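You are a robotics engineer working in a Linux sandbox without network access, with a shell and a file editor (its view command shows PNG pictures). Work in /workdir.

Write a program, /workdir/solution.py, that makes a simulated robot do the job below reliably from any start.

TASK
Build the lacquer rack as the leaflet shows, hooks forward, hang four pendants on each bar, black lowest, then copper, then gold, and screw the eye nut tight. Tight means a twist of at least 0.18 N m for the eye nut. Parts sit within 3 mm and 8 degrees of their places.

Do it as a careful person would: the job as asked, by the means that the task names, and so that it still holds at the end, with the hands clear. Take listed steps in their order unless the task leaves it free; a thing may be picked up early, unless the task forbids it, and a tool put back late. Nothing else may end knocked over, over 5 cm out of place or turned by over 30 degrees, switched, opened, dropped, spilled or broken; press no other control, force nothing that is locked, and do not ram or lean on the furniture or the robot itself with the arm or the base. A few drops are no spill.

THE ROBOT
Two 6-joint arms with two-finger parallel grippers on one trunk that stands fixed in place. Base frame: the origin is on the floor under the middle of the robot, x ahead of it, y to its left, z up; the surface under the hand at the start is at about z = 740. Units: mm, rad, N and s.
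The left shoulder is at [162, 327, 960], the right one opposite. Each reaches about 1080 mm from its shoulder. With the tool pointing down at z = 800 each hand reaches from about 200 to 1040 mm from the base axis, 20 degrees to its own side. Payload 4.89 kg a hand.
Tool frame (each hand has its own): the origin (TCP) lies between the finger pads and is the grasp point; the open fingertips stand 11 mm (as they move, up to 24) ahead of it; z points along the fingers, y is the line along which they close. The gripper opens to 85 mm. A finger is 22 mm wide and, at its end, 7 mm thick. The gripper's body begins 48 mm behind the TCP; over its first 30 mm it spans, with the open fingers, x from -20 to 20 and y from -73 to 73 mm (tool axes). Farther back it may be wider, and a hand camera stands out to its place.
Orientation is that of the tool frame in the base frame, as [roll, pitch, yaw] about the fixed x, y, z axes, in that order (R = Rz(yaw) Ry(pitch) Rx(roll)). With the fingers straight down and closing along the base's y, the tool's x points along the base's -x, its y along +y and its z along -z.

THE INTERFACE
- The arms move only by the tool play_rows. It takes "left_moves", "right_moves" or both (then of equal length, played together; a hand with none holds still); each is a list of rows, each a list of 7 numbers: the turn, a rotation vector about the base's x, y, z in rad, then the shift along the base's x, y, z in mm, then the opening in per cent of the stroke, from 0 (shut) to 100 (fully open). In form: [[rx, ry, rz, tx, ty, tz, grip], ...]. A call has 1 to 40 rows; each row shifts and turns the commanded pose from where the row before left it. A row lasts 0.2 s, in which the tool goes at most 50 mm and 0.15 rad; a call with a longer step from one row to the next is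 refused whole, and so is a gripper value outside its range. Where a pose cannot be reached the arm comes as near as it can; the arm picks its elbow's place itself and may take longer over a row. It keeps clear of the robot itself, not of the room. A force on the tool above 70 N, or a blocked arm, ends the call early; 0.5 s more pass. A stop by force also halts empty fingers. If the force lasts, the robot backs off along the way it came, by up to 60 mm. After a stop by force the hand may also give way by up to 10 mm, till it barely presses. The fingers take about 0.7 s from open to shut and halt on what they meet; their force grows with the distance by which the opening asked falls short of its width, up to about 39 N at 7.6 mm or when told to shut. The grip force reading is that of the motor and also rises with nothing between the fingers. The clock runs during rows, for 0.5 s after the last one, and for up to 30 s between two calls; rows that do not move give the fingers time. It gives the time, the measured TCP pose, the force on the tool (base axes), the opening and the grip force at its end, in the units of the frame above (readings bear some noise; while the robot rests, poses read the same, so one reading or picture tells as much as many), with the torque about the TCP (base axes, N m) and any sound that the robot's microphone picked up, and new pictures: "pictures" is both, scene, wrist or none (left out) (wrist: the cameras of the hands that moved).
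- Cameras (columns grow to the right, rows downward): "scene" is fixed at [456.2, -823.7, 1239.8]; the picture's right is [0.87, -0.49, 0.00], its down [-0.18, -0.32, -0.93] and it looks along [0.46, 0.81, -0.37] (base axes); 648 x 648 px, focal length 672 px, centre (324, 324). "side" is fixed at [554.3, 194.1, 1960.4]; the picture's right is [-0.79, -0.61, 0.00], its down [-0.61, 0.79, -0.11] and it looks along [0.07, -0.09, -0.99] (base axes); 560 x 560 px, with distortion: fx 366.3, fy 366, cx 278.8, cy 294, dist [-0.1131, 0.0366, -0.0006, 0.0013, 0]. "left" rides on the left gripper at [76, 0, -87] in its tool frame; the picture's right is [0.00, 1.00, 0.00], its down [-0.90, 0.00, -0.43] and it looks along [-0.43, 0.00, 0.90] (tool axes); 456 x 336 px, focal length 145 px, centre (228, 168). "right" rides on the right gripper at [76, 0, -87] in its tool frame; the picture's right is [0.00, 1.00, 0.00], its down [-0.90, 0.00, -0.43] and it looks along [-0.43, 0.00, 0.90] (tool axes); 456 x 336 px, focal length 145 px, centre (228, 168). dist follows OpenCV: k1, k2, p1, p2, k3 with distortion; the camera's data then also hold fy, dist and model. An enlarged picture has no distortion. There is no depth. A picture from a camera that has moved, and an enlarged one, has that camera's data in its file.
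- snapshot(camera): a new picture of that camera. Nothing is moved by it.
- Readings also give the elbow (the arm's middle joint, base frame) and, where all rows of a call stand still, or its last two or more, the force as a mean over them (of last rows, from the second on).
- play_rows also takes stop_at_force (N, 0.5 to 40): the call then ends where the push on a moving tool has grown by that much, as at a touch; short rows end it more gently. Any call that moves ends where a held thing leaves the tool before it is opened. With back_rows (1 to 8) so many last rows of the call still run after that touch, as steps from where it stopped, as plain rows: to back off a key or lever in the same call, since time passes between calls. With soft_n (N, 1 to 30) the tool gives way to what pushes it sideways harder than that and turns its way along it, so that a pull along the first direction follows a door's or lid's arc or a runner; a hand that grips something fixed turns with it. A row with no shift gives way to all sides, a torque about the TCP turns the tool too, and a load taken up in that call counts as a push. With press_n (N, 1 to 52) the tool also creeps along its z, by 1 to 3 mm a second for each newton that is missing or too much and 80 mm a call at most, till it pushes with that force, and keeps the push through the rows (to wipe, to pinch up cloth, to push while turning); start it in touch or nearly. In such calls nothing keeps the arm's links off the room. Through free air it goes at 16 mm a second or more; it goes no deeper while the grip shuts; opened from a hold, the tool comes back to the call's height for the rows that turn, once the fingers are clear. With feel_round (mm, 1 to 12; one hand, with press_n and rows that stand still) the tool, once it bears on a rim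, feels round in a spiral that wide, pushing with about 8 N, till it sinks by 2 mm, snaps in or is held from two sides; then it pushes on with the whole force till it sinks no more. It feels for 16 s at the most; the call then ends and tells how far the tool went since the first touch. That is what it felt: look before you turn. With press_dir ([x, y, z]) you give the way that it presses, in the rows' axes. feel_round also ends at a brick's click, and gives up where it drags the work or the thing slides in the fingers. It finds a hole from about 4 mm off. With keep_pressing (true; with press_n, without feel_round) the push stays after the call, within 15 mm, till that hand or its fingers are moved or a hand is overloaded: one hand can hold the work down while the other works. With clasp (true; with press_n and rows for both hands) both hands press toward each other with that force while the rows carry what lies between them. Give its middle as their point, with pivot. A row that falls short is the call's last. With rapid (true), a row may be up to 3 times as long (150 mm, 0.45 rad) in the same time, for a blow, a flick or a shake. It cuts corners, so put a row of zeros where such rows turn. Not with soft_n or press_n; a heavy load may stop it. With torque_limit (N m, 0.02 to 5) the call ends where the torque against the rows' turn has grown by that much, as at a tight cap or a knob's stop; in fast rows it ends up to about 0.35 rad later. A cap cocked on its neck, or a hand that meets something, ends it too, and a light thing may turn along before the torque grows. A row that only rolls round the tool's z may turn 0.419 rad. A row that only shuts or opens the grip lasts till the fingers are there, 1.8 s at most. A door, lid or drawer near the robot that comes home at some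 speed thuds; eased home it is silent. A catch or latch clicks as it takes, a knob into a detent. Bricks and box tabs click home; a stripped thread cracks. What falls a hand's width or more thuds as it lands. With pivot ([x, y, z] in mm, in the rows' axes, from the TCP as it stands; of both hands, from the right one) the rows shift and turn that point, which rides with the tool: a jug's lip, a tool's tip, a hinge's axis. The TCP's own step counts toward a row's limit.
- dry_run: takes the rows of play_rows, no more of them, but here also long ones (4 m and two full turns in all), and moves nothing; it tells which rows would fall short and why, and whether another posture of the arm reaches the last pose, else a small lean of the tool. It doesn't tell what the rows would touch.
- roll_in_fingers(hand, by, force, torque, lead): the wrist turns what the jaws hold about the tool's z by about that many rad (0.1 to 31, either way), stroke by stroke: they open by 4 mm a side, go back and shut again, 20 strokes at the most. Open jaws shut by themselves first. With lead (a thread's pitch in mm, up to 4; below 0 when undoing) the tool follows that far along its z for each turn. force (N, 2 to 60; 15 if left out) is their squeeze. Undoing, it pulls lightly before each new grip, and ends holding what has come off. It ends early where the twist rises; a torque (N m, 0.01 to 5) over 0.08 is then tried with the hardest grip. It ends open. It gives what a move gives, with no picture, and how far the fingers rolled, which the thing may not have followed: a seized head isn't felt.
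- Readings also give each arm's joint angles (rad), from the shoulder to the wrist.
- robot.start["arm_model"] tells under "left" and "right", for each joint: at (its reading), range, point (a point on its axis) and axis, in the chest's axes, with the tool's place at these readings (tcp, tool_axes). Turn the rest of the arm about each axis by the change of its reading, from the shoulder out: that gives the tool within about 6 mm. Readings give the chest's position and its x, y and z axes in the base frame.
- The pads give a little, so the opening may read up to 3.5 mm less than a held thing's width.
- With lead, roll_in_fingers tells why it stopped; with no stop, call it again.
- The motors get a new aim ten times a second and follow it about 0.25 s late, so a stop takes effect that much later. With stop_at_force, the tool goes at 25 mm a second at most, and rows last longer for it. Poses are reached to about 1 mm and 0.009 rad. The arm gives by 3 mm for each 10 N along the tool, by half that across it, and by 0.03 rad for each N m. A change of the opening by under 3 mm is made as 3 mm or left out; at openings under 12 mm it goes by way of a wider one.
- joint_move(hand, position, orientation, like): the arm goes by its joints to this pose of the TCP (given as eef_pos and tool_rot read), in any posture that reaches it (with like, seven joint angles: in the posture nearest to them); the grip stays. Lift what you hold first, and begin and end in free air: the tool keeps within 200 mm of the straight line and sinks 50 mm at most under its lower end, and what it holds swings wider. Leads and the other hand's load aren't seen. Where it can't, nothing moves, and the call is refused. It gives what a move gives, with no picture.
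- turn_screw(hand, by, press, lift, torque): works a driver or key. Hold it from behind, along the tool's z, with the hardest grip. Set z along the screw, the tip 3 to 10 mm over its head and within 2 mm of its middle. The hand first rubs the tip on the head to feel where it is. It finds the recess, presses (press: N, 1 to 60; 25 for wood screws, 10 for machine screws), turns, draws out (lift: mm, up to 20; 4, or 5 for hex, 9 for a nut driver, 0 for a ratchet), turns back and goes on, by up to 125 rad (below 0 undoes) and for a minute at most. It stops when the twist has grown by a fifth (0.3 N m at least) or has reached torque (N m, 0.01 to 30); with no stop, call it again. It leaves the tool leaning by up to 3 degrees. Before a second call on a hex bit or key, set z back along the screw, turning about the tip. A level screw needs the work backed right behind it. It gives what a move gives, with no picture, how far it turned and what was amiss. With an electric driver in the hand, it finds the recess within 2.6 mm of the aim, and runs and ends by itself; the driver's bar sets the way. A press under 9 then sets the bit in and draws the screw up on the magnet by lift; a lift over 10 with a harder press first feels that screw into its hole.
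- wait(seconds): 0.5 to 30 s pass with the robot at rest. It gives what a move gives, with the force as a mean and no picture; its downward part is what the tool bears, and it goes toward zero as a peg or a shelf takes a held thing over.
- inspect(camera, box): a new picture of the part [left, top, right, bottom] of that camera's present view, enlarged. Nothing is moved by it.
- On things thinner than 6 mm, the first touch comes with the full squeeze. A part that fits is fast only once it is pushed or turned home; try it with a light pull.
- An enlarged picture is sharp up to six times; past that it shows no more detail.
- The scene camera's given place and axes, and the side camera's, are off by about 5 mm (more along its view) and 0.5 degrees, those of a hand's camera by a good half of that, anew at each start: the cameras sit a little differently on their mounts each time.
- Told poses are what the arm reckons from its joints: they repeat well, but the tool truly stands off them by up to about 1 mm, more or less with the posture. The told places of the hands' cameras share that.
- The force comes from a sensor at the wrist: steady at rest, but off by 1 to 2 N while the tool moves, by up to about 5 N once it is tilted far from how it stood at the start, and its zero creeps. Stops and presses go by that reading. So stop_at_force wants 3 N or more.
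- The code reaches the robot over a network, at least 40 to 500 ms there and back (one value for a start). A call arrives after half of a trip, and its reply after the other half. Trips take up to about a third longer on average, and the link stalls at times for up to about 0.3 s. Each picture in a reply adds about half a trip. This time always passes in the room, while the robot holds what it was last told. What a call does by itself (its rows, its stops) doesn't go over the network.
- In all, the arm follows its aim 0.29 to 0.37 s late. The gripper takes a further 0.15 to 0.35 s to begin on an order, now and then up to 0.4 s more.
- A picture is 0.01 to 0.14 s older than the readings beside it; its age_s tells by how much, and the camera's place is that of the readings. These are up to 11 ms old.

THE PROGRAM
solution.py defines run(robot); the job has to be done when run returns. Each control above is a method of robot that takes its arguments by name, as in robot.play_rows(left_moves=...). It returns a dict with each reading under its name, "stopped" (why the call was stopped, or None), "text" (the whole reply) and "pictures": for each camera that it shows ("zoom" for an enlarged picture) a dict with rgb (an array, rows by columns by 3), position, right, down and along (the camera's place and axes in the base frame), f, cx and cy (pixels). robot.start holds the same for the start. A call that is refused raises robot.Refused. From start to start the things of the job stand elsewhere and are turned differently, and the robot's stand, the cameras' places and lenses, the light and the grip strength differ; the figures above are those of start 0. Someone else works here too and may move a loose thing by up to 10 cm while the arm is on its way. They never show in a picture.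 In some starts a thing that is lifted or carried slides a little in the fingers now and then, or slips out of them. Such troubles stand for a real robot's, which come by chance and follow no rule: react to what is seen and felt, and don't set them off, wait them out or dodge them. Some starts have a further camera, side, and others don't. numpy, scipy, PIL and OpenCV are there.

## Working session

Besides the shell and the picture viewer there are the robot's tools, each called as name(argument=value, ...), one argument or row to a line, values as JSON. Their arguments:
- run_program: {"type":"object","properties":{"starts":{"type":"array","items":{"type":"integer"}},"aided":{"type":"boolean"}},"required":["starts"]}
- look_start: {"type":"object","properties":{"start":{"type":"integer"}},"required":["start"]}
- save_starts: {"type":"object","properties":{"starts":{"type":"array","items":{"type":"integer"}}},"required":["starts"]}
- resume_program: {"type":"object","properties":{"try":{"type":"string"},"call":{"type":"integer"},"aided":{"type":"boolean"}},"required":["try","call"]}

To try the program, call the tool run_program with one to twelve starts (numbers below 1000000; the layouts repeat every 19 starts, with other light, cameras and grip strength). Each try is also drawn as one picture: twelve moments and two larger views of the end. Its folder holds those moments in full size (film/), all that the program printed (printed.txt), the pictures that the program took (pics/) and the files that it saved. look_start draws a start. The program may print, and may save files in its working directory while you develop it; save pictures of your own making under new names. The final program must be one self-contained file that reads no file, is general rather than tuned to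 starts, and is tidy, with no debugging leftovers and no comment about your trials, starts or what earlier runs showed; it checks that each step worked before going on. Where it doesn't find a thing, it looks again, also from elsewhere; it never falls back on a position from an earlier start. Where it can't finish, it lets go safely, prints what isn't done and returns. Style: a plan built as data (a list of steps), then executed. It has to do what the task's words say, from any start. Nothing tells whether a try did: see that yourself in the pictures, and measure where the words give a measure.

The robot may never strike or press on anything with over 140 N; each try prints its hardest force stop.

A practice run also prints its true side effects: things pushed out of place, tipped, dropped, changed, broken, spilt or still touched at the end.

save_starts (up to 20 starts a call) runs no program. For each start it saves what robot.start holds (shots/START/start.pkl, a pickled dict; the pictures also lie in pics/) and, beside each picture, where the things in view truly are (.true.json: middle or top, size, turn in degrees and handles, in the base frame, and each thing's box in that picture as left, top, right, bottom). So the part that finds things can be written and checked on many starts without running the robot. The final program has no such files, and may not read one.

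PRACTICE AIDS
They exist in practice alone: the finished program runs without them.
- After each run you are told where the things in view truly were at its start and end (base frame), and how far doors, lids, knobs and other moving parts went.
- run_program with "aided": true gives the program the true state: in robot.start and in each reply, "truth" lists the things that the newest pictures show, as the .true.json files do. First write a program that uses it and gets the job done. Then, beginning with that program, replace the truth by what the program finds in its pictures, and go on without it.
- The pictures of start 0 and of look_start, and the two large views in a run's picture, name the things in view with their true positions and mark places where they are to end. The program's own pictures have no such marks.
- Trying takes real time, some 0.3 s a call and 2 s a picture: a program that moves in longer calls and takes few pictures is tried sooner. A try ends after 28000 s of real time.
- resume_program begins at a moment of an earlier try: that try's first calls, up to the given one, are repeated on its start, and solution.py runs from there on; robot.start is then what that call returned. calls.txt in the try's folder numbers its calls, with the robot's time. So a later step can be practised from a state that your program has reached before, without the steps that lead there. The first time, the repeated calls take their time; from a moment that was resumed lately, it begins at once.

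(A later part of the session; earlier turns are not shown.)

run_program(
  starts=[43,48,106,53,54,55,56,52,38,58,59,60],
)

```text
start 43: the program ran to its end; ended at 1285 s after 444 calls; force stops 0; side effects: none; picture: runs/029_start43/film.png
truly, at the start (base frame, mm): rack foot middle [755.0, 30.0, 859.0], turned -90.0 degrees; spacer sleeve middle [760.0, 154.0, 767.0], turned -113.0 degrees; hook bar middle [563.0, 74.0, 748.0], turned -54.0 degrees; black fan pendant middle [655.0, 235.0, 770.0], turned -90.0 degrees; black fan pendant middle [691.0, -175.0, 770.0], turned -90.0 degrees; black fan pendant middle [763.0, 235.0, 770.0], turned -90.0 degrees; black fan pendant middle [799.0, -175.0, 770.0], turned -90.0 degrees; spacer sleeve middle [794.0, 331.0, 767.0], turned -136.0 degrees; hook bar middle [861.0, 30.0, 748.0], turned -90.0 degrees; copper fan pendant middle [655.0, -175.0, 770.0], turned -90.0 degrees; copper fan pendant middle [727.0, 235.0, 770.0], turned -90.0 degrees; copper fan pendant middle [763.0, -175.0, 770.0], turned -90.0 degrees; copper fan pendant middle [835.0, 235.0, 770.0], turned -90.0 degrees; spacer sleeve middle [699.0, -103.0, 767.0], turned 139.0 degrees; hook bar middle [924.0, 30.0, 748.0], turned -90.0 degrees; gold fan pendant middle [691.0, 235.0, 770.0], turned -90.0 degrees
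truly, at the end (base frame, mm): rack foot middle [521.0, 30.0, 859.0], turned -106.0 degrees; spacer sleeve middle [546.0, 23.0, 853.0], turned 126.0 degrees; hook bar middle [534.0, 26.0, 958.0], turned -106.0 degrees; black fan pendant middle [538.0, 65.0, 800.0], turned -107.0 degrees; black fan pendant middle [516.0, -7.0, 800.0], turned -107.0 degrees; black fan pendant middle [559.0, 137.0, 800.0], turned -107.0 degrees; black fan pendant middle [495.0, -78.0, 800.0], turned -107.0 degrees; spacer sleeve middle [545.0, 23.0, 923.0], turned -62.0 degrees; hook bar middle [534.0, 26.0, 888.0], turned -106.0 degrees; copper fan pendant middle [517.0, -7.0, 869.0], turned -106.0 degrees; copper fan pendant middle [538.0, 65.0, 870.0], turned -106.0 degrees; copper fan pendant middle [495.0, -79.0, 869.0], turned -106.0 degrees; copper fan pendant middle [559.0, 137.0, 870.0], turned -106.0 degrees; spacer sleeve middle [545.0, 23.0, 783.0], turned -43.0 degrees; hook bar middle [534.0, 27.0, 818.0], turned -107.0 degrees; gold fan pendant middle [538.0, 65.0, 939.0], turned -106.0 degrees
gold pendant 3: stopped in row 5 (left hand): the held thing left the tool; the commanded pose is now the measured one
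eye nut: the nut isn't seen in its place
The rack is built.
[444 calls, wall 1595 s, cpu 137 s, 299 MB]

start 48: the program ran to its end; ended at 1337 s after 474 calls; force stops 0; side effects: none; picture: runs/029_start48/film.png
truly, at the start (base frame, mm): rack foot middle [805.0, -120.0, 859.0], turned -90.0 degrees; spacer sleeve middle [713.0, 174.0, 767.0], turned -174.0 degrees; hook bar middle [560.0, -125.0, 748.0], turned -52.0 degrees; black fan pendant middle [705.0, 85.0, 770.0], turned -90.0 degrees; black fan pendant middle [741.0, -325.0, 770.0], turned -90.0 degrees; black fan pendant middle [813.0, 85.0, 770.0], turned -90.0 degrees; black fan pendant middle [849.0, -325.0, 770.0], turned -90.0 degrees; spacer sleeve middle [703.0, 3.0, 767.0], turned -19.0 degrees; hook bar middle [911.0, -120.0, 748.0], turned -90.0 degrees; copper fan pendant middle [705.0, -325.0, 770.0], turned -90.0 degrees; copper fan pendant middle [777.0, 85.0, 770.0], turned -90.0 degrees; copper fan pendant middle [813.0, -325.0, 770.0], turned -90.0 degrees; copper fan pendant middle [885.0, 85.0, 770.0], turned -90.0 degrees; spacer sleeve middle [828.0, -234.0, 767.0], turned -164.0 degrees; hook bar middle [974.0, -120.0, 748.0], turned -90.0 degrees; gold fan pendant middle [741.0, 85.0, 770.0], turned -90.0 degrees
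truly, at the end (base frame, mm): rack foot middle [548.0, -120.0, 859.0], turned -90.0 degrees; spacer sleeve middle [573.0, -120.0, 923.0], turned -163.0 degrees; hook bar middle [562.0, -121.0, 818.0], turned -90.0 degrees; black fan pendant middle [554.0, -84.0, 800.0], turned 90.0 degrees; black fan pendant middle [554.0, -159.0, 800.0], turned -90.0 degrees; black fan pendant middle [555.0, -9.0, 800.0], turned -90.0 degrees; black fan pendant middle [553.0, -234.0, 800.0], turned -90.0 degrees; spacer sleeve middle [573.0, -120.0, 783.0], turned -108.0 degrees; hook bar middle [562.0, -120.0, 888.0], turned -91.0 degrees; copper fan pendant middle [553.0, -158.0, 870.0], turned -91.0 degrees; copper fan pendant middle [555.0, -83.0, 870.0], turned -91.0 degrees; copper fan pendant middle [552.0, -233.0, 869.0], turned -91.0 degrees; copper fan pendant middle [556.0, -8.0, 870.0], turned -91.0 degrees; spacer sleeve middle [573.0, -121.0, 853.0], turned -75.0 degrees; hook bar middle [562.0, -121.0, 958.0], turned -90.0 degrees; gold fan pendant middle [554.0, -83.0, 939.0], turned -90.0 degrees
black pendant 1: stopped in row 9 (left hand): the held thing left the tool; the commanded pose is now the measured one
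sleeve 3: stopped in row 8 (left hand): the held thing left the tool; the commanded pose is now the measured one
gold pendant 4: stopped in row 5 (right hand): the held thing left the tool; the commanded pose is now the measured one
The rack is built.
[474 calls, wall 1513 s, cpu 134 s, 303 MB]

start 106: the program ran to its end; ended at 1198 s after 506 calls; force stops 0; side effects: none; picture: runs/029_start106/film.png
truly, at the start (base frame, mm): rack foot middle [753.0, -57.0, 859.0], turned -86.0 degrees; spacer sleeve middle [989.0, 272.0, 767.0], turned 148.0 degrees; hook bar middle [569.0, -95.0, 748.0], turned -119.0 degrees; black fan pendant middle [705.0, 185.0, 770.0], turned -90.0 degrees; black fan pendant middle [741.0, -225.0, 770.0], turned -90.0 degrees; black fan pendant middle [813.0, 185.0, 770.0], turned -90.0 degrees; black fan pendant middle [849.0, -225.0, 770.0], turned -90.0 degrees; spacer sleeve middle [887.0, 248.0, 767.0], turned 104.0 degrees; hook bar middle [880.0, -24.0, 748.0], turned -101.0 degrees; copper fan pendant middle [705.0, -225.0, 770.0], turned -90.0 degrees; copper fan pendant middle [777.0, 185.0, 770.0], turned -90.0 degrees; copper fan pendant middle [813.0, -225.0, 770.0], turned -90.0 degrees; copper fan pendant middle [885.0, 185.0, 770.0], turned -90.0 degrees; spacer sleeve middle [942.0, -282.0, 767.0], turned 11.0 degrees; hook bar middle [970.0, -2.0, 748.0], turned -91.0 degrees; gold fan pendant middle [741.0, 185.0, 770.0], turned -90.0 degrees
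truly, at the end (base frame, mm): rack foot middle [545.0, -32.0, 859.0], turned -84.0 degrees; spacer sleeve middle [989.0, 272.0, 767.0], turned 148.0 degrees; hook bar middle [551.0, -325.0, 748.0], turned -119.0 degrees; black fan pendant middle [705.0, 185.0, 770.0], turned -90.0 degrees; black fan pendant middle [741.0, -225.0, 770.0], turned -90.0 degrees; black fan pendant middle [813.0, 185.0, 770.0], turned -90.0 degrees; black fan pendant middle [849.0, -225.0, 770.0], turned -90.0 degrees; spacer sleeve middle [887.0, 248.0, 767.0], turned 104.0 degrees; hook bar middle [880.0, -24.0, 748.0], turned -101.0 degrees; copper fan pendant middle [705.0, -225.0, 770.0], turned -90.0 degrees; copper fan pendant middle [777.0, 185.0, 770.0], turned -90.0 degrees; copper fan pendant middle [813.0, -225.0, 770.0], turned -90.0 degrees; copper fan pendant middle [885.0, 185.0, 770.0], turned -90.0 degrees; spacer sleeve middle [917.0, -324.0, 767.0], turned -50.0 degrees; hook bar middle [759.0, -6.0, 748.0], turned -61.0 degrees; gold fan pendant middle [741.0, 185.0, 770.0], turned -90.0 degrees
lay the far parts within reach: stopped in row 10 (right hand): the held thing left the tool; the commanded pose is now the measured one
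sleeve 1: the sleeve isn't where it was
sleeve 1: the sleeve isn't where it was
sleeve 1: the sleeve isn't where it was
sleeve 1: the sleeve isn't where it was
sleeve 1: the sleeve isn't where it was
sleeve 1: the sleeve isn't where it was
sleeve 1: the sleeve isn't where it was
sleeve 1: the sleeve isn't where it was
sleeve 1: the sleeve isn't where it was
ABORT too many troubles: the sleeve isn't where it was
[506 calls, wall 1141 s, cpu 219 s, 313 MB]

start 53: the program ran to its end; ended at 894 s after 342 calls; force stops 0; side effects: none; picture: runs/029_start53/film.png
truly, at the start (base frame, mm): rack foot middle [721.0, -82.0, 859.0], turned -92.0 degrees; spacer sleeve middle [733.0, 36.0, 767.0], turned -18.0 degrees; hook bar middle [526.0, -107.0, 748.0], turned -129.0 degrees; black fan pendant middle [655.0, 135.0, 770.0], turned -90.0 degrees; black fan pendant middle [691.0, -275.0, 770.0], turned -90.0 degrees; black fan pendant middle [763.0, 135.0, 770.0], turned -90.0 degrees; black fan pendant middle [799.0, -275.0, 770.0], turned -90.0 degrees; spacer sleeve middle [813.0, 221.0, 767.0], turned 101.0 degrees; hook bar middle [828.0, -34.0, 748.0], turned -89.0 degrees; copper fan pendant middle [655.0, -275.0, 770.0], turned -90.0 degrees; copper fan pendant middle [727.0, 135.0, 770.0], turned -90.0 degrees; copper fan pendant middle [763.0, -275.0, 770.0], turned -90.0 degrees; copper fan pendant middle [835.0, 135.0, 770.0], turned -90.0 degrees; spacer sleeve middle [915.0, -223.0, 767.0], turned 175.0 degrees; hook bar middle [891.0, -16.0, 748.0], turned -90.0 degrees; gold fan pendant middle [691.0, 135.0, 770.0], turned -90.0 degrees
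truly, at the end (base frame, mm): rack foot middle [503.0, -69.0, 859.0], turned -91.0 degrees; spacer sleeve middle [528.0, -69.0, 783.0], turned -110.0 degrees; hook bar middle [517.0, -69.0, 958.0], turned -91.0 degrees; black fan pendant middle [510.0, -31.0, 800.0], turned -92.0 degrees; black fan pendant middle [508.0, -106.0, 800.0], turned -92.0 degrees; black fan pendant middle [513.0, 44.0, 800.0], turned -92.0 degrees; black fan pendant middle [505.0, -181.0, 800.0], turned -92.0 degrees; spacer sleeve middle [528.0, -70.0, 853.0], turned 10.0 degrees; hook bar middle [517.0, -69.0, 888.0], turned -91.0 degrees; copper fan pendant middle [508.0, -107.0, 870.0], turned -91.0 degrees; copper fan pendant middle [510.0, -31.0, 870.0], turned -91.0 degrees; copper fan pendant middle [506.0, -182.0, 870.0], turned -91.0 degrees; copper fan pendant middle [512.0, 44.0, 870.0], turned -91.0 degrees; spacer sleeve middle [528.0, -70.0, 923.0], turned -102.0 degrees; hook bar middle [517.0, -69.0, 818.0], turned -92.0 degrees; gold fan pendant middle [510.0, -31.0, 939.0], turned -91.0 degrees
The rack is built.
[342 calls, wall 1223 s, cpu 96 s, 280 MB]

start 54: the program ran to its end; ended at 1234 s after 392 calls; force stops 0; side effects: none; picture: runs/029_start54/film.png
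truly, at the start (base frame, mm): rack foot middle [708.0, -14.0, 859.0], turned -95.0 degrees; spacer sleeve middle [612.0, 93.0, 767.0], turned 48.0 degrees; hook bar middle [497.0, -55.0, 748.0], turned 149.0 degrees; black fan pendant middle [605.0, 185.0, 770.0], turned -90.0 degrees; black fan pendant middle [641.0, -225.0, 770.0], turned -90.0 degrees; black fan pendant middle [713.0, 185.0, 770.0], turned -90.0 degrees; black fan pendant middle [749.0, -225.0, 770.0], turned -90.0 degrees; spacer sleeve middle [739.0, 303.0, 767.0], turned 142.0 degrees; hook bar middle [811.0, -20.0, 748.0], turned -90.0 degrees; copper fan pendant middle [605.0, -225.0, 770.0], turned -90.0 degrees; copper fan pendant middle [677.0, 185.0, 770.0], turned -90.0 degrees; copper fan pendant middle [713.0, -225.0, 770.0], turned -90.0 degrees; copper fan pendant middle [785.0, 185.0, 770.0], turned -90.0 degrees; spacer sleeve middle [694.0, -164.0, 767.0], turned -28.0 degrees; hook bar middle [874.0, -20.0, 748.0], turned -90.0 degrees; gold fan pendant middle [641.0, 185.0, 770.0], turned -90.0 degrees
truly, at the end (base frame, mm): rack foot middle [477.0, -21.0, 859.0], turned -95.0 degrees; spacer sleeve middle [502.0, -23.0, 783.0], turned -47.0 degrees; hook bar middle [491.0, -23.0, 958.0], turned -95.0 degrees; black fan pendant middle [486.0, 15.0, 800.0], turned -95.0 degrees; black fan pendant middle [480.0, -60.0, 800.0], turned -95.0 degrees; black fan pendant middle [492.0, 90.0, 800.0], turned -95.0 degrees; black fan pendant middle [474.0, -135.0, 800.0], turned -95.0 degrees; spacer sleeve middle [502.0, -24.0, 923.0], turned -133.0 degrees; hook bar middle [491.0, -23.0, 888.0], turned -96.0 degrees; copper fan pendant middle [479.0, -60.0, 870.0], turned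 -96.0 degrees; copper fan pendant middle [487.0, 16.0, 870.0], turned -96.0 degrees; copper fan pendant middle [472.0, -134.0, 869.0], turned -96.0 degrees; copper fan pendant middle [494.0, 90.0, 870.0], turned -96.0 degrees; spacer sleeve middle [502.0, -24.0, 853.0], turned 162.0 degrees; hook bar middle [491.0, -23.0, 818.0], turned -95.0 degrees; gold fan pendant middle [487.0, 16.0, 939.0], turned -95.0 degrees
lay the far parts within reach: stopped in row 6 (right hand): the held thing left the tool; the commanded pose is now the measured one
The rack is built.
[392 calls, wall 1561 s, cpu 146 s, 295 MB]

start 55: the program ran to its end; ended at 1142 s after 452 calls; force stops 0; side effects: none; picture: runs/029_start55/film.png
truly, at the start (base frame, mm): rack foot middle [782.0, 71.0, 859.0], turned -86.0 degrees; spacer sleeve middle [824.0, 214.0, 767.0], turned 116.0 degrees; hook bar middle [613.0, 110.0, 748.0], turned -102.0 degrees; black fan pendant middle [705.0, 285.0, 770.0], turned -90.0 degrees; black fan pendant middle [741.0, -125.0, 770.0], turned -90.0 degrees; black fan pendant middle [813.0, 285.0, 770.0], turned -90.0 degrees; black fan pendant middle [849.0, -125.0, 770.0], turned -90.0 degrees; spacer sleeve middle [655.0, 378.0, 767.0], turned 94.0 degrees; hook bar middle [897.0, 108.0, 748.0], turned -91.0 degrees; copper fan pendant middle [705.0, -125.0, 770.0], turned -90.0 degrees; copper fan pendant middle [777.0, 285.0, 770.0], turned -90.0 degrees; copper fan pendant middle [813.0, -125.0, 770.0], turned -90.0 degrees; copper fan pendant middle [885.0, 285.0, 770.0], turned -90.0 degrees; spacer sleeve middle [963.0, -151.0, 767.0], turned -120.0 degrees; hook bar middle [974.0, 80.0, 748.0], turned -90.0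 degrees; gold fan pendant middle [741.0, 285.0, 770.0], turned -90.0 degrees
truly, at the end (base frame, mm): rack foot middle [550.0, 75.0, 859.0], turned -86.0 degrees; spacer sleeve middle [575.0, 76.0, 783.0], turned -44.0 degrees; hook bar middle [563.0, 76.0, 818.0], turned -86.0 degrees; black fan pendant middle [553.0, 113.0, 800.0], turned -86.0 degrees; black fan pendant middle [558.0, 38.0, 800.0], turned -86.0 degrees; black fan pendant middle [548.0, 188.0, 800.0], turned -86.0 degrees; black fan pendant middle [563.0, -37.0, 800.0], turned -86.0 degrees; spacer sleeve middle [575.0, 76.0, 853.0], turned -22.0 degrees; hook bar middle [563.0, 76.0, 888.0], turned -86.0 degrees; copper fan pendant middle [558.0, 38.0, 870.0], turned -86.0 degrees; copper fan pendant middle [553.0, 112.0, 870.0], turned -86.0 degrees; copper fan pendant middle [548.0, 187.0, 870.0], turned -86.0 degrees; copper fan pendant middle [563.0, -38.0, 869.0], turned 94.0 degrees; spacer sleeve middle [575.0, 76.0, 923.0], turned -41.0 degrees; hook bar middle [563.0, 76.0, 958.0], turned -86.0 degrees; gold fan pendant middle [553.0, 112.0, 939.0], turned -86.0 degrees
copper pendant 3: stopped in row 4 (left hand): the held thing left the tool; the commanded pose is now the measured one
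copper pendant 3: the copper pendant sits askew in the fingers
The rack is built.
[452 calls, wall 1423 s, cpu 133 s, 300 MB]

start 56: the program ran to its end; ended at 837 s after 315 calls; force stops 0; side effects: none; picture: runs/029_start56/film.png
truly, at the start (base frame, mm): rack foot middle [733.0, 76.0, 859.0], turned -84.0 degrees; spacer sleeve middle [935.0, 361.0, 767.0], turned 13.0 degrees; hook bar middle [536.0, 45.0, 748.0], turned -105.0 degrees; black fan pendant middle [655.0, 235.0, 770.0], turned -90.0 degrees; black fan pendant middle [691.0, -175.0, 770.0], turned -90.0 degrees; black fan pendant middle [763.0, 235.0, 770.0], turned -90.0 degrees; black fan pendant middle [799.0, -175.0, 770.0], turned -90.0 degrees; spacer sleeve middle [857.0, -43.0, 767.0], turned -143.0 degrees; hook bar middle [728.0, 349.0, 748.0], turned -12.0 degrees; copper fan pendant middle [655.0, -175.0, 770.0], turned -90.0 degrees; copper fan pendant middle [727.0, 235.0, 770.0], turned -90.0 degrees; copper fan pendant middle [763.0, -175.0, 770.0], turned -90.0 degrees; copper fan pendant middle [835.0, 235.0, 770.0], turned -90.0 degrees; spacer sleeve middle [787.0, -82.0, 767.0], turned 132.0 degrees; hook bar middle [924.0, 30.0, 748.0], turned -90.0 degrees; gold fan pendant middle [691.0, 235.0, 770.0], turned -90.0 degrees
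truly, at the end (base frame, mm): rack foot middle [495.0, 28.0, 859.0], turned -84.0 degrees; spacer sleeve middle [520.0, 31.0, 923.0], turned -116.0 degrees; hook bar middle [509.0, 29.0, 888.0], turned -84.0 degrees; black fan pendant middle [497.0, 66.0, 800.0], turned -84.0 degrees; black fan pendant middle [505.0, -9.0, 800.0], turned -84.0 degrees; black fan pendant middle [490.0, 140.0, 800.0], turned -84.0 degrees; black fan pendant middle [512.0, -84.0, 800.0], turned -84.0 degrees; spacer sleeve middle [519.0, 31.0, 853.0], turned 133.0 degrees; hook bar middle [509.0, 29.0, 958.0], turned -84.0 degrees; copper fan pendant middle [504.0, -9.0, 870.0], turned -84.0 degrees; copper fan pendant middle [497.0, 66.0, 870.0], turned -84.0 degrees; copper fan pendant middle [512.0, -84.0, 870.0], turned -84.0 degrees; copper fan pendant middle [490.0, 140.0, 870.0], turned -84.0 degrees; spacer sleeve middle [520.0, 31.0, 783.0], turned -131.0 degrees; hook bar middle [509.0, 29.0, 818.0], turned -84.0 degrees; gold fan pendant middle [497.0, 66.0, 939.0], turned -84.0 degrees
The rack is built.
[315 calls, wall 1137 s, cpu 72 s, 282 MB]

start 52: the program ran to its end; ended at 979 s after 354 calls; force stops 0; side effects: none; picture: runs/029_start52/film.png
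truly, at the start (base frame, mm): rack foot middle [835.0, 36.0, 859.0], turned -74.0 degrees; spacer sleeve middle [947.0, 365.0, 767.0], turned -69.0 degrees; hook bar middle [701.0, 13.0, 748.0], turned -98.0 degrees; black fan pendant middle [755.0, 185.0, 770.0], turned -90.0 degrees; black fan pendant middle [791.0, -225.0, 770.0], turned -90.0 degrees; black fan pendant middle [863.0, 185.0, 770.0], turned -90.0 degrees; black fan pendant middle [899.0, -225.0, 770.0], turned -90.0 degrees; spacer sleeve middle [848.0, 253.0, 767.0], turned -75.0 degrees; hook bar middle [954.0, -35.0, 748.0], turned -89.0 degrees; copper fan pendant middle [755.0, -225.0, 770.0], turned -90.0 degrees; copper fan pendant middle [827.0, 185.0, 770.0], turned -90.0 degrees; copper fan pendant middle [863.0, -225.0, 770.0], turned -90.0 degrees; copper fan pendant middle [935.0, 185.0, 770.0], turned -90.0 degrees; spacer sleeve middle [794.0, -130.0, 767.0], turned 76.0 degrees; hook bar middle [1024.0, -20.0, 748.0], turned -90.0 degrees; gold fan pendant middle [791.0, 185.0, 770.0], turned -90.0 degrees
truly, at the end (base frame, mm): rack foot middle [595.0, -30.0, 859.0], turned -74.0 degrees; spacer sleeve middle [620.0, -23.0, 923.0], turned 143.0 degrees; hook bar middle [608.0, -26.0, 958.0], turned -74.0 degrees; black fan pendant middle [590.0, 8.0, 800.0], turned -74.0 degrees; black fan pendant middle [612.0, -65.0, 800.0], turned -74.0 degrees; black fan pendant middle [569.0, 79.0, 800.0], turned -74.0 degrees; black fan pendant middle [633.0, -137.0, 800.0], turned -74.0 degrees; spacer sleeve middle [619.0, -23.0, 853.0], turned 151.0 degrees; hook bar middle [608.0, -26.0, 888.0], turned -74.0 degrees; copper fan pendant middle [612.0, -64.0, 870.0], turned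 -74.0 degrees; copper fan pendant middle [590.0, 8.0, 870.0], turned -74.0 degrees; copper fan pendant middle [633.0, -137.0, 870.0], turned -74.0 degrees; copper fan pendant middle [569.0, 80.0, 869.0], turned -74.0 degrees; spacer sleeve middle [619.0, -23.0, 783.0], turned -178.0 degrees; hook bar middle [608.0, -26.0, 818.0], turned -74.0 degrees; gold fan pendant middle [590.0, 8.0, 939.0], turned -74.0 degrees
The rack is built.
[354 calls, wall 1326 s, cpu 106 s, 281 MB]

start 38: the program ran to its end; ended at 1128 s after 419 calls; force stops 0; side effects: none; picture: runs/029_start38/film.png
truly, at the start (base frame, mm): rack foot middle [852.0, -2.0, 859.0], turned -95.0 degrees; spacer sleeve middle [750.0, 42.0, 767.0], turned -110.0 degrees; hook bar middle [634.0, 40.0, 748.0], turned -61.0 degrees; black fan pendant middle [755.0, 185.0, 770.0], turned -90.0 degrees; black fan pendant middle [791.0, -225.0, 770.0], turned -90.0 degrees; black fan pendant middle [863.0, 185.0, 770.0], turned -90.0 degrees; black fan pendant middle [899.0, -225.0, 770.0], turned -90.0 degrees; spacer sleeve middle [928.0, 324.0, 767.0], turned -149.0 degrees; hook bar middle [962.0, -11.0, 748.0], turned -90.0 degrees; copper fan pendant middle [755.0, -225.0, 770.0], turned -90.0 degrees; copper fan pendant middle [827.0, 185.0, 770.0], turned -90.0 degrees; copper fan pendant middle [863.0, -225.0, 770.0], turned -90.0 degrees; copper fan pendant middle [935.0, 185.0, 770.0], turned -90.0 degrees; spacer sleeve middle [645.0, -109.0, 767.0], turned -8.0 degrees; hook bar middle [1024.0, -20.0, 748.0], turned -90.0 degrees; gold fan pendant middle [791.0, 185.0, 770.0], turned -90.0 degrees
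truly, at the end (base frame, mm): rack foot middle [595.0, -20.0, 859.0], turned -95.0 degrees; spacer sleeve middle [620.0, -22.0, 853.0], turned -114.0 degrees; hook bar middle [609.0, -21.0, 888.0], turned -95.0 degrees; black fan pendant middle [604.0, 18.0, 800.0], turned -95.0 degrees; black fan pendant middle [598.0, -58.0, 800.0], turned -95.0 degrees; black fan pendant middle [610.0, 92.0, 800.0], turned -95.0 degrees; black fan pendant middle [592.0, -132.0, 800.0], turned -95.0 degrees; spacer sleeve middle [620.0, -22.0, 923.0], turned 101.0 degrees; hook bar middle [609.0, -21.0, 958.0], turned -95.0 degrees; copper fan pendant middle [597.0, -58.0, 870.0], turned -95.0 degrees; copper fan pendant middle [605.0, 18.0, 870.0], turned -95.0 degrees; copper fan pendant middle [590.0, -133.0, 870.0], turned -95.0 degrees; copper fan pendant middle [612.0, 92.0, 870.0], turned -95.0 degrees; spacer sleeve middle [619.0, -22.0, 783.0], turned 78.0 degrees; hook bar middle [609.0, -21.0, 818.0], turned -95.0 degrees; gold fan pendant middle [605.0, 18.0, 939.0], turned -95.0 degrees
bar 1: the bar isn't where it was
The rack is built.
[419 calls, wall 1417 s, cpu 119 s, 295 MB]

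start 58: the program ran to its end; ended at 1190 s after 369 calls; force stops 0; side effects: none; picture: runs/029_start58/film.png
truly, at the start (base frame, mm): rack foot middle [802.0, -78.0, 859.0], turned -87.0 degrees; spacer sleeve middle [664.0, 66.0, 767.0], turned 180.0 degrees; hook bar middle [633.0, -156.0, 748.0], turned -99.0 degrees; black fan pendant middle [705.0, 85.0, 770.0], turned -90.0 degrees; black fan pendant middle [741.0, -325.0, 770.0], turned -90.0 degrees; black fan pendant middle [813.0, 85.0, 770.0], turned -90.0 degrees; black fan pendant middle [849.0, -325.0, 770.0], turned -90.0 degrees; spacer sleeve middle [685.0, 169.0, 767.0], turned 82.0 degrees; hook bar middle [903.0, -150.0, 748.0], turned -89.0 degrees; copper fan pendant middle [705.0, -325.0, 770.0], turned -90.0 degrees; copper fan pendant middle [777.0, 85.0, 770.0], turned -90.0 degrees; copper fan pendant middle [813.0, -325.0, 770.0], turned -90.0 degrees; copper fan pendant middle [885.0, 85.0, 770.0], turned -90.0 degrees; spacer sleeve middle [1002.0, -386.0, 767.0], turned -94.0 degrees; hook bar middle [974.0, -120.0, 748.0], turned -90.0 degrees; gold fan pendant middle [741.0, 85.0, 770.0], turned -90.0 degrees
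truly, at the end (base frame, mm): rack foot middle [545.0, -121.0, 859.0], turned -87.0 degrees; spacer sleeve middle [570.0, -120.0, 853.0], turned 93.0 degrees; hook bar middle [559.0, -121.0, 888.0], turned -87.0 degrees; black fan pendant middle [549.0, -84.0, 800.0], turned -87.0 degrees; black fan pendant middle [553.0, -158.0, 800.0], turned -87.0 degrees; black fan pendant middle [545.0, -9.0, 800.0], turned -87.0 degrees; black fan pendant middle [557.0, -233.0, 800.0], turned -87.0 degrees; spacer sleeve middle [570.0, -120.0, 923.0], turned -4.0 degrees; hook bar middle [559.0, -121.0, 958.0], turned -87.0 degrees; copper fan pendant middle [553.0, -159.0, 870.0], turned -87.0 degrees; copper fan pendant middle [549.0, -83.0, 870.0], turned -87.0 degrees; copper fan pendant middle [557.0, -234.0, 870.0], turned -87.0 degrees; copper fan pendant middle [545.0, -9.0, 870.0], turned -87.0 degrees; spacer sleeve middle [570.0, -120.0, 783.0], turned 4.0 degrees; hook bar middle [559.0, -121.0, 818.0], turned -87.0 degrees; gold fan pendant middle [549.0, -83.0, 940.0], turned -87.0 degrees
The rack is built.
[369 calls, wall 1405 s, cpu 118 s, 280 MB]

start 59: the program ran to its end; ended at 1330 s after 426 calls; force stops 0; side effects: none; picture: runs/029_start59/film.png
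truly, at the start (base frame, mm): rack foot middle [683.0, -138.0, 859.0], turned -60.0 degrees; spacer sleeve middle [896.0, 228.0, 767.0], turned -107.0 degrees; hook bar middle [523.0, 64.0, 748.0], turned -78.0 degrees; black fan pendant middle [605.0, 85.0, 770.0], turned -90.0 degrees; black fan pendant middle [641.0, -325.0, 770.0], turned -90.0 degrees; black fan pendant middle [713.0, 85.0, 770.0], turned -90.0 degrees; black fan pendant middle [749.0, -325.0, 770.0], turned -90.0 degrees; spacer sleeve middle [726.0, -5.0, 767.0], turned -18.0 degrees; hook bar middle [812.0, -135.0, 748.0], turned -89.0 degrees; copper fan pendant middle [605.0, -325.0, 770.0], turned -90.0 degrees; copper fan pendant middle [677.0, 85.0, 770.0], turned -90.0 degrees; copper fan pendant middle [713.0, -325.0, 770.0], turned -90.0 degrees; copper fan pendant middle [785.0, 85.0, 770.0], turned -90.0 degrees; spacer sleeve middle [529.0, -198.0, 767.0], turned -45.0 degrees; hook bar middle [874.0, -120.0, 748.0], turned -90.0 degrees; gold fan pendant middle [641.0, 85.0, 770.0], turned -90.0 degrees
truly, at the end (base frame, mm): rack foot middle [474.0, -128.0, 859.0], turned -60.0 degrees; spacer sleeve middle [496.0, -116.0, 923.0], turned 133.0 degrees; hook bar middle [486.0, -121.0, 958.0], turned -60.0 degrees; black fan pendant middle [461.0, -93.0, 800.0], turned -60.0 degrees; black fan pendant middle [424.0, -27.0, 800.0], turned -60.0 degrees; black fan pendant middle [498.0, -158.0, 800.0], turned -60.0 degrees; black fan pendant middle [536.0, -223.0, 800.0], turned -60.0 degrees; spacer sleeve middle [496.0, -116.0, 853.0], turned -153.0 degrees; hook bar middle [486.0, -121.0, 888.0], turned -60.0 degrees; copper fan pendant middle [499.0, -158.0, 870.0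], turned -60.0 degrees; copper fan pendant middle [461.0, -93.0, 870.0], turned -60.0 degrees; copper fan pendant middle [536.0, -223.0, 870.0], turned -60.0 degrees; copper fan pendant middle [424.0, -28.0, 870.0], turned -60.0 degrees; spacer sleeve middle [496.0, -116.0, 783.0], turned -16.0 degrees; hook bar middle [486.0, -121.0, 818.0], turned -60.0 degrees; gold fan pendant middle [461.0, -93.0, 939.0], turned -60.0 degrees
lay the far parts within reach: stopped in row 4 (right hand): the held thing left the tool; the commanded pose is now the measured one
The rack is built.
[426 calls, wall 1554 s, cpu 145 s, 299 MB]

start 60: the program ran to its end; ended at 1066 s after 334 calls; force stops 0; side effects: none; picture: runs/029_start60/film.png
truly, at the start (base frame, mm): rack foot middle [766.0, -77.0, 859.0], turned 74.0 degrees; spacer sleeve middle [948.0, 92.0, 767.0], turned 44.0 degrees; hook bar middle [594.0, -20.0, 748.0], turned 100.0 degrees; black fan pendant middle [705.0, 85.0, 770.0], turned -90.0 degrees; black fan pendant middle [741.0, -325.0, 770.0], turned -90.0 degrees; black fan pendant middle [813.0, 85.0, 770.0], turned -90.0 degrees; black fan pendant middle [849.0, -325.0, 770.0], turned -90.0 degrees; spacer sleeve middle [853.0, 163.0, 767.0], turned 177.0 degrees; hook bar middle [900.0, -150.0, 748.0], turned -93.0 degrees; copper fan pendant middle [705.0, -325.0, 770.0], turned -90.0 degrees; copper fan pendant middle [777.0, 85.0, 770.0], turned -90.0 degrees; copper fan pendant middle [813.0, -325.0, 770.0], turned -90.0 degrees; copper fan pendant middle [885.0, 85.0, 770.0], turned -90.0 degrees; spacer sleeve middle [825.0, -198.0, 767.0], turned 90.0 degrees; hook bar middle [974.0, -120.0, 748.0], turned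 -90.0 degrees; gold fan pendant middle [741.0, 85.0, 770.0], turned -90.0 degrees
truly, at the end (base frame, mm): rack foot middle [532.0, -127.0, 859.0], turned 74.0 degrees; spacer sleeve middle [508.0, -120.0, 923.0], turned -61.0 degrees; hook bar middle [519.0, -123.0, 958.0], turned 74.0 degrees; black fan pendant middle [536.0, -90.0, 800.0], turned 74.0 degrees; black fan pendant middle [516.0, -162.0, 800.0], turned 74.0 degrees; black fan pendant middle [557.0, -17.0, 800.0], turned 74.0 degrees; black fan pendant middle [495.0, -234.0, 800.0], turned -106.0 degrees; spacer sleeve middle [507.0, -121.0, 853.0], turned 71.0 degrees; hook bar middle [519.0, -124.0, 888.0], turned 74.0 degrees; copper fan pendant middle [516.0, -162.0, 870.0], turned 74.0 degrees; copper fan pendant middle [495.0, -234.0, 869.0], turned -106.0 degrees; copper fan pendant middle [537.0, -90.0, 870.0], turned 74.0 degrees; copper fan pendant middle [557.0, -18.0, 870.0], turned 74.0 degrees; spacer sleeve middle [507.0, -121.0, 783.0], turned 164.0 degrees; hook bar middle [519.0, -124.0, 818.0], turned 74.0 degrees; gold fan pendant middle [536.0, -90.0, 940.0], turned -106.0 degrees
The rack is built.
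[334 calls, wall 1358 s, cpu 92 s, 280 MB]
```

```bash
cd /workdir; cat dev/tf.sh; cat dev/tp.sh; ls runs/029_start106 | head -30; bash dev/tf.sh 029_start106 2>&1 | head -70 | cut -c1-220
```

```text
# dev/tf.sh RUN: the trace, filtered
grep -Ev "play l [0-9]+ \{\} .* gap 85|fit see_seated|fit measure_rack|follow_foot|search_fallen" runs/$1/trace.txt | sed -e 's/stopped in row \([0-9]*\) ([a-z]* hand): /ROW\1 /; s/; the commanded.*//; s/the force on the tool changed by as much as was asked.*/touch/; s/    play/ p/'
# dev/tp.sh RUN PATTERN [after] [nth]: the trace after the nth match
n=$(grep -n "$2" runs/$1/trace.txt | sed -n "${4:-1}p" | cut -d: -f1)
tail -n +$n runs/$1/trace.txt | grep -Ev "play l [0-9]+ \{\} .* gap 85|fit see_seated|fit measure_rack|follow_foot" | sed -e 's/stopped in row \([0-9]*\) ([a-z]* hand): /ROW\1 /; s/; the commanded.*//; s/the force on the tool changed by as much as was asked.*/touch/; s/    play/ p/' | head -${3:-20} | cut -c1-${5:-170}
calls.txt
film
film.png
identify106.pkl
identify112.pkl
identify127.pkl
identify144.pkl
identify184.pkl
identify224.pkl
identify264.pkl
identify304.pkl
identify344.pkl
identify384.pkl
identify424.pkl
identify464.pkl
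identify504.pkl
pics
printed.txt
rec.pkl
solution.py
suspects106.pkl
suspects177.pkl
suspects217.pkl
suspects257.pkl
suspects297.pkl
suspects337.pkl
suspects377.pkl
suspects417.pkl
suspects457.pkl
suspects497.pkl
[25 38s] read ('foot(777,-56) bar(983,-3) bar(891,-27) bar(577,-101) sleeve(990,272) sleeve(888,248) sleeve(941,-282) nut(1006,-302)', [])
[25 38s] PICK bar (577,-101,740) right w22 lean0>0 s12 -> (560,-330,740) up (0.00,0.00,1.00)
[27 60s]   fit see_resting bar m0.96 e0.89 n235 d (1.1,-0.1,0.0) (0.0,0.0,0.3) at (578.6,-101.0,740.0) 151.0
[28 64s] p r 8 {'stop_': 10} (578.7,-101.0,767.5) F (-0.5,0.1,0.6) gap 36.0 
[29 66s] p r 1 {} (579.0,-100.9,767.6) F (-0.3,0.3,0.3) gap 22.1 
[31 71s] p r 2 {'stop_': 10} (560.7,-330.1,767.7) F (0.6,-0.4,0.4) gap 22.1 
[33 74s] p r 1 {} (560.6,-330.1,767.7) F (0.6,-0.1,0.5) gap 35.5 
[35 75s]   fit see_resting bar m0.97 e0.90 n234 d (0.6,-0.3,0.0) (0.0,0.0,-0.1) at (560.6,-330.3,740.0) 150.7
[35 75s] PICK foot (777,-56,740) right w8 lean40>94 s20 -> (569,-20,740) up (0.00,0.00,1.00)
[37 84s]   fit see_resting foot m0.80 e0.93 n202 d (0.3,1.7,0.0) (0.0,0.0,-0.1) at (777.5,-54.1,740.0) -175.8
[38 88s] p r 8 {'stop_': 10} (777.6,-64.0,821.4) F (-0.6,-0.6,1.4) gap 35.5 
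[39 90s] p r 1 {} (778.1,-64.0,821.4) F (1.1,-0.9,1.7) gap 8.0 
[41 99s] p r 1 {'stop_': 20} (569.6,-30.6,831.2) F (1.7,1.6,-9.5) gap 8.0 ROW1 touch
[42 101s] p r 1 {} (567.5,-31.0,831.1) F (-1.0,-0.9,1.2) gap 36.0 
[50 113s] PICK bar (983,-3,740) right w5 lean35>-1 s7 -> (770,0,740) up (0.00,0.00,1.00)
[53 121s]   fit see_resting bar m0.92 e0.67 n242 d (-0.5,0.9,0.0) (0.0,0.0,0.2) at (982.4,-2.4,740.0) 179.0
[54 126s] p r 8 {'stop_': 10} (949.8,-40.0,769.9) F (-0.1,0.9,2.0) gap 20.8 
[55 128s] p r 1 {} (949.8,-39.9,770.2) F (-0.1,1.0,2.1) gap 4.8 
[57 133s] p r 2 {'stop_': 10} (759.8,-48.7,770.3) F (-0.5,-0.9,4.5) gap 4.8 
[59 136s] p r 1 {} (760.4,-48.4,770.1) F (0.0,-0.3,2.5) gap 20.8 
[61 138s]   fit see_resting bar m0.95 e0.64 n243 d (-0.2,0.3,0.0) (0.0,0.0,0.3) at (769.8,0.3,740.0) -150.9
[61 138s] PICK nut (1006,-302,756) right wNone lean33>5 s5 -> (950,-90,757) up (-0.95,0.00,-0.32)
[63 142s]   fit see_resting nut m0.74 e0.00 n188 d (-0.9,1.0,0.0) (-0.1,-0.1,-1.3) at (1004.7,-301.0,756.5) -130.8
[64 147s] p r 9 {'stop_': 10} (1011.8,-287.8,761.7) F (0.0,0.8,2.5) gap 60.0 
[65 148s] p r 1 {} (1011.4,-287.5,765.7) F (-0.4,1.7,8.5) gap 25.6 
[66 151s] TROUBLE ROW10 the held thing left the tool
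[67 153s] p r 1 {} (960.7,-205.5,830.3) F (-0.5,0.2,1.5) gap 0.0 
[68 154s] p r 1 {} (960.7,-205.5,830.3) F (-0.6,0.6,1.6) gap 60.5 
[99 205s] review [('sleeve', 'white'), ('nut', 'gold')]
[99 205s] suspects sleeve(917,-325,767)up(0.00,0.00,1.00) sleeve(1100,658,767)up(0.00,0.00,1.00) sleeve(960,-312,767)up(0.00,0.00,1.00) sleeve(1158,658,767)up(0.00,0.00,1.00) sleeve(715,448,767)up(0.00,0.00,1.00) sleeve(
[99 205s] EXAMINE sleeve(917,-325,767)up(0.00,0.00,1.00)
[106 230s] best_spin m0.90/0.70 n390 at (916.8,-323.8,739.3) up(0.00,-0.00,1.00)
[106 230s]   -> sleeve(917,-324,767)up(0.00,0.00,1.00)
[106 230s] suspects nut(955,-310,754)up(-0.93,0.17,-0.32) nut(1091,658,754)up(-0.95,0.00,-0.32) nut(954,-312,754)up(-0.95,0.00,-0.32) nut(1149,658,754)up(-0.95,0.00,-0.32) nut(706,448,754)up(-0.95,0.00,-0.32) nut(599,-24
[106 230s] EXAMINE nut(955,-310,754)up(-0.93,0.17,-0.32)
[112 255s] best_spin m0.80/0.75 n541 at (946.1,-308.0,755.3) up(0.93,-0.25,-0.28)
[112 255s]   -> nut(954,-309,754)up(0.95,-0.00,-0.32)
[112 255s] PICK nut (946,-308,757) right wNone lean0>86 s-0 -> (710,-120,757) up (-0.95,0.00,-0.32)
[114 284s]   fit see_resting nut m0.74 e0.00 n319 d (0.4,-0.2,0.0) (13.6,-0.9,-4.9) at (946.6,-308.2,756.6) 137.2
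[115 288s] p r 8 {'stop_': 10} (952.0,-307.9,770.5) F (-0.3,0.0,0.5) gap 46.4 
[116 291s] p r 1 {} (951.9,-307.9,771.6) F (-0.5,-0.6,2.5) gap 29.1 
[118 297s] p r 2 {'stop_': 10} (712.9,-115.6,771.6) F (-0.1,-0.3,2.7) gap 29.1 
[120 300s] p r 1 {} (713.3,-115.6,770.8) F (-0.3,-0.1,0.4) gap 46.1 
[121 302s] EXAMINE nut(714,-113,754)up(-0.95,0.00,-0.32)
[127 320s] best_spin m0.65/0.61 n573 at (705.4,-117.1,756.1) up(-0.93,-0.19,-0.31)
[127 320s]   -> nut(706,-108,754)up(0.95,-0.00,-0.32)
[127 320s] PICK nut (701,-114,757) left w26 lean43>-130 s9 -> (740,-120,745) up (-0.22,0.00,0.97)
[130 346s]   fit see_resting nut m0.72 e0.00 n333 d (-0.8,-1.2,0.0) (-9.1,-10.7,4.2) at (699.9,-115.4,756.6) -91.1
[131 350s] p l 8 {'stop_': 10} (712.0,-101.4,769.6) F (3.4,-0.3,0.6) gap 46.4 
[132 352s] p l 1 {} (712.1,-101.3,769.8) F (3.6,0.2,0.8) gap 24.8 
[134 364s] p l 2 {'stop_': 10} (732.8,-107.2,764.3) F (0.8,-0.1,8.1) gap 25.3 
[136 367s] p l 1 {} (732.8,-107.2,764.3) F (1.7,-0.7,2.2) gap 46.4 
[137 369s] EXAMINE nut(741,-122,754)up(-0.22,0.00,0.97)
[144 391s] best_spin m0.85/0.82 n467 at (739.6,-119.5,740.1) up(-0.01,0.00,1.00)
[144 391s]   -> nut(740,-120,749)up(-0.00,-0.00,1.00)
[144 391s] PICK sleeve (917,-324,740) right w26 lean40>-84 s12 -> (569,-31,756) up (0.00,0.00,1.00)
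[146 419s]   fit see_resting sleeve m0.49 e0.00 n220 d (0.3,-0.2,0.0) (0.0,0.0,0.0) at (917.1,-324.1,740.0) -84.1
[146 419s] TROUBLE the sleeve isn't where it was
[177 470s] review [('sleeve', 'white')]
[177 470s] suspects sleeve(917,-324,767)up(0.00,0.00,1.00) sleeve(918,-318,767)up(0.00,0.00,1.00) sleeve(592,-275,767)up(0.00,0.00,1.00) sleeve(718,88,767)up(0.00,0.00,1.00) sleeve(495,-420,767)up(0.00,0.00,1.00) sleeve(
[177 470s] EXAMINE sleeve(917,-324,767)up(0.00,0.00,1.00)
[184 494s] best_spin m0.89/0.68 n393 at (916.7,-324.0,739.6) up(0.00,0.00,1.00)
[184 494s]   -> sleeve(917,-324,767)up(-0.00,0.00,1.00)
[184 494s] PICK sleeve (917,-324,740) right w26 lean40>-91 s11 -> (569,-30,756) up (0.00,0.00,1.00)
[186 506s]   fit see_resting sleeve m0.46 e0.00 n220 d (0.3,0.7,0.0) (0.0,0.0,0.0) at (917.1,-323.3,740.0) -90.9
[186 506s] TROUBLE the sleeve isn't where it was
[217 557s] review [('sleeve', 'white')]
[217 557s] suspects sleeve(916,-324,767)up(0.00,0.00,1.00) sleeve(918,-318,767)up(0.00,0.00,1.00) sleeve(608,-245,767)up(0.00,0.00,1.00) sleeve(718,80,767)up(0.00,0.00,1.00) sleeve(500,-425,767)up(0.00,0.00,1.00) sleeve(
[217 557s] EXAMINE sleeve(916,-324,767)up(0.00,0.00,1.00)
[224 582s] best_spin m0.87/0.69 n392 at (917.0,-323.9,739.4) up(0.00,0.00,1.00)
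```

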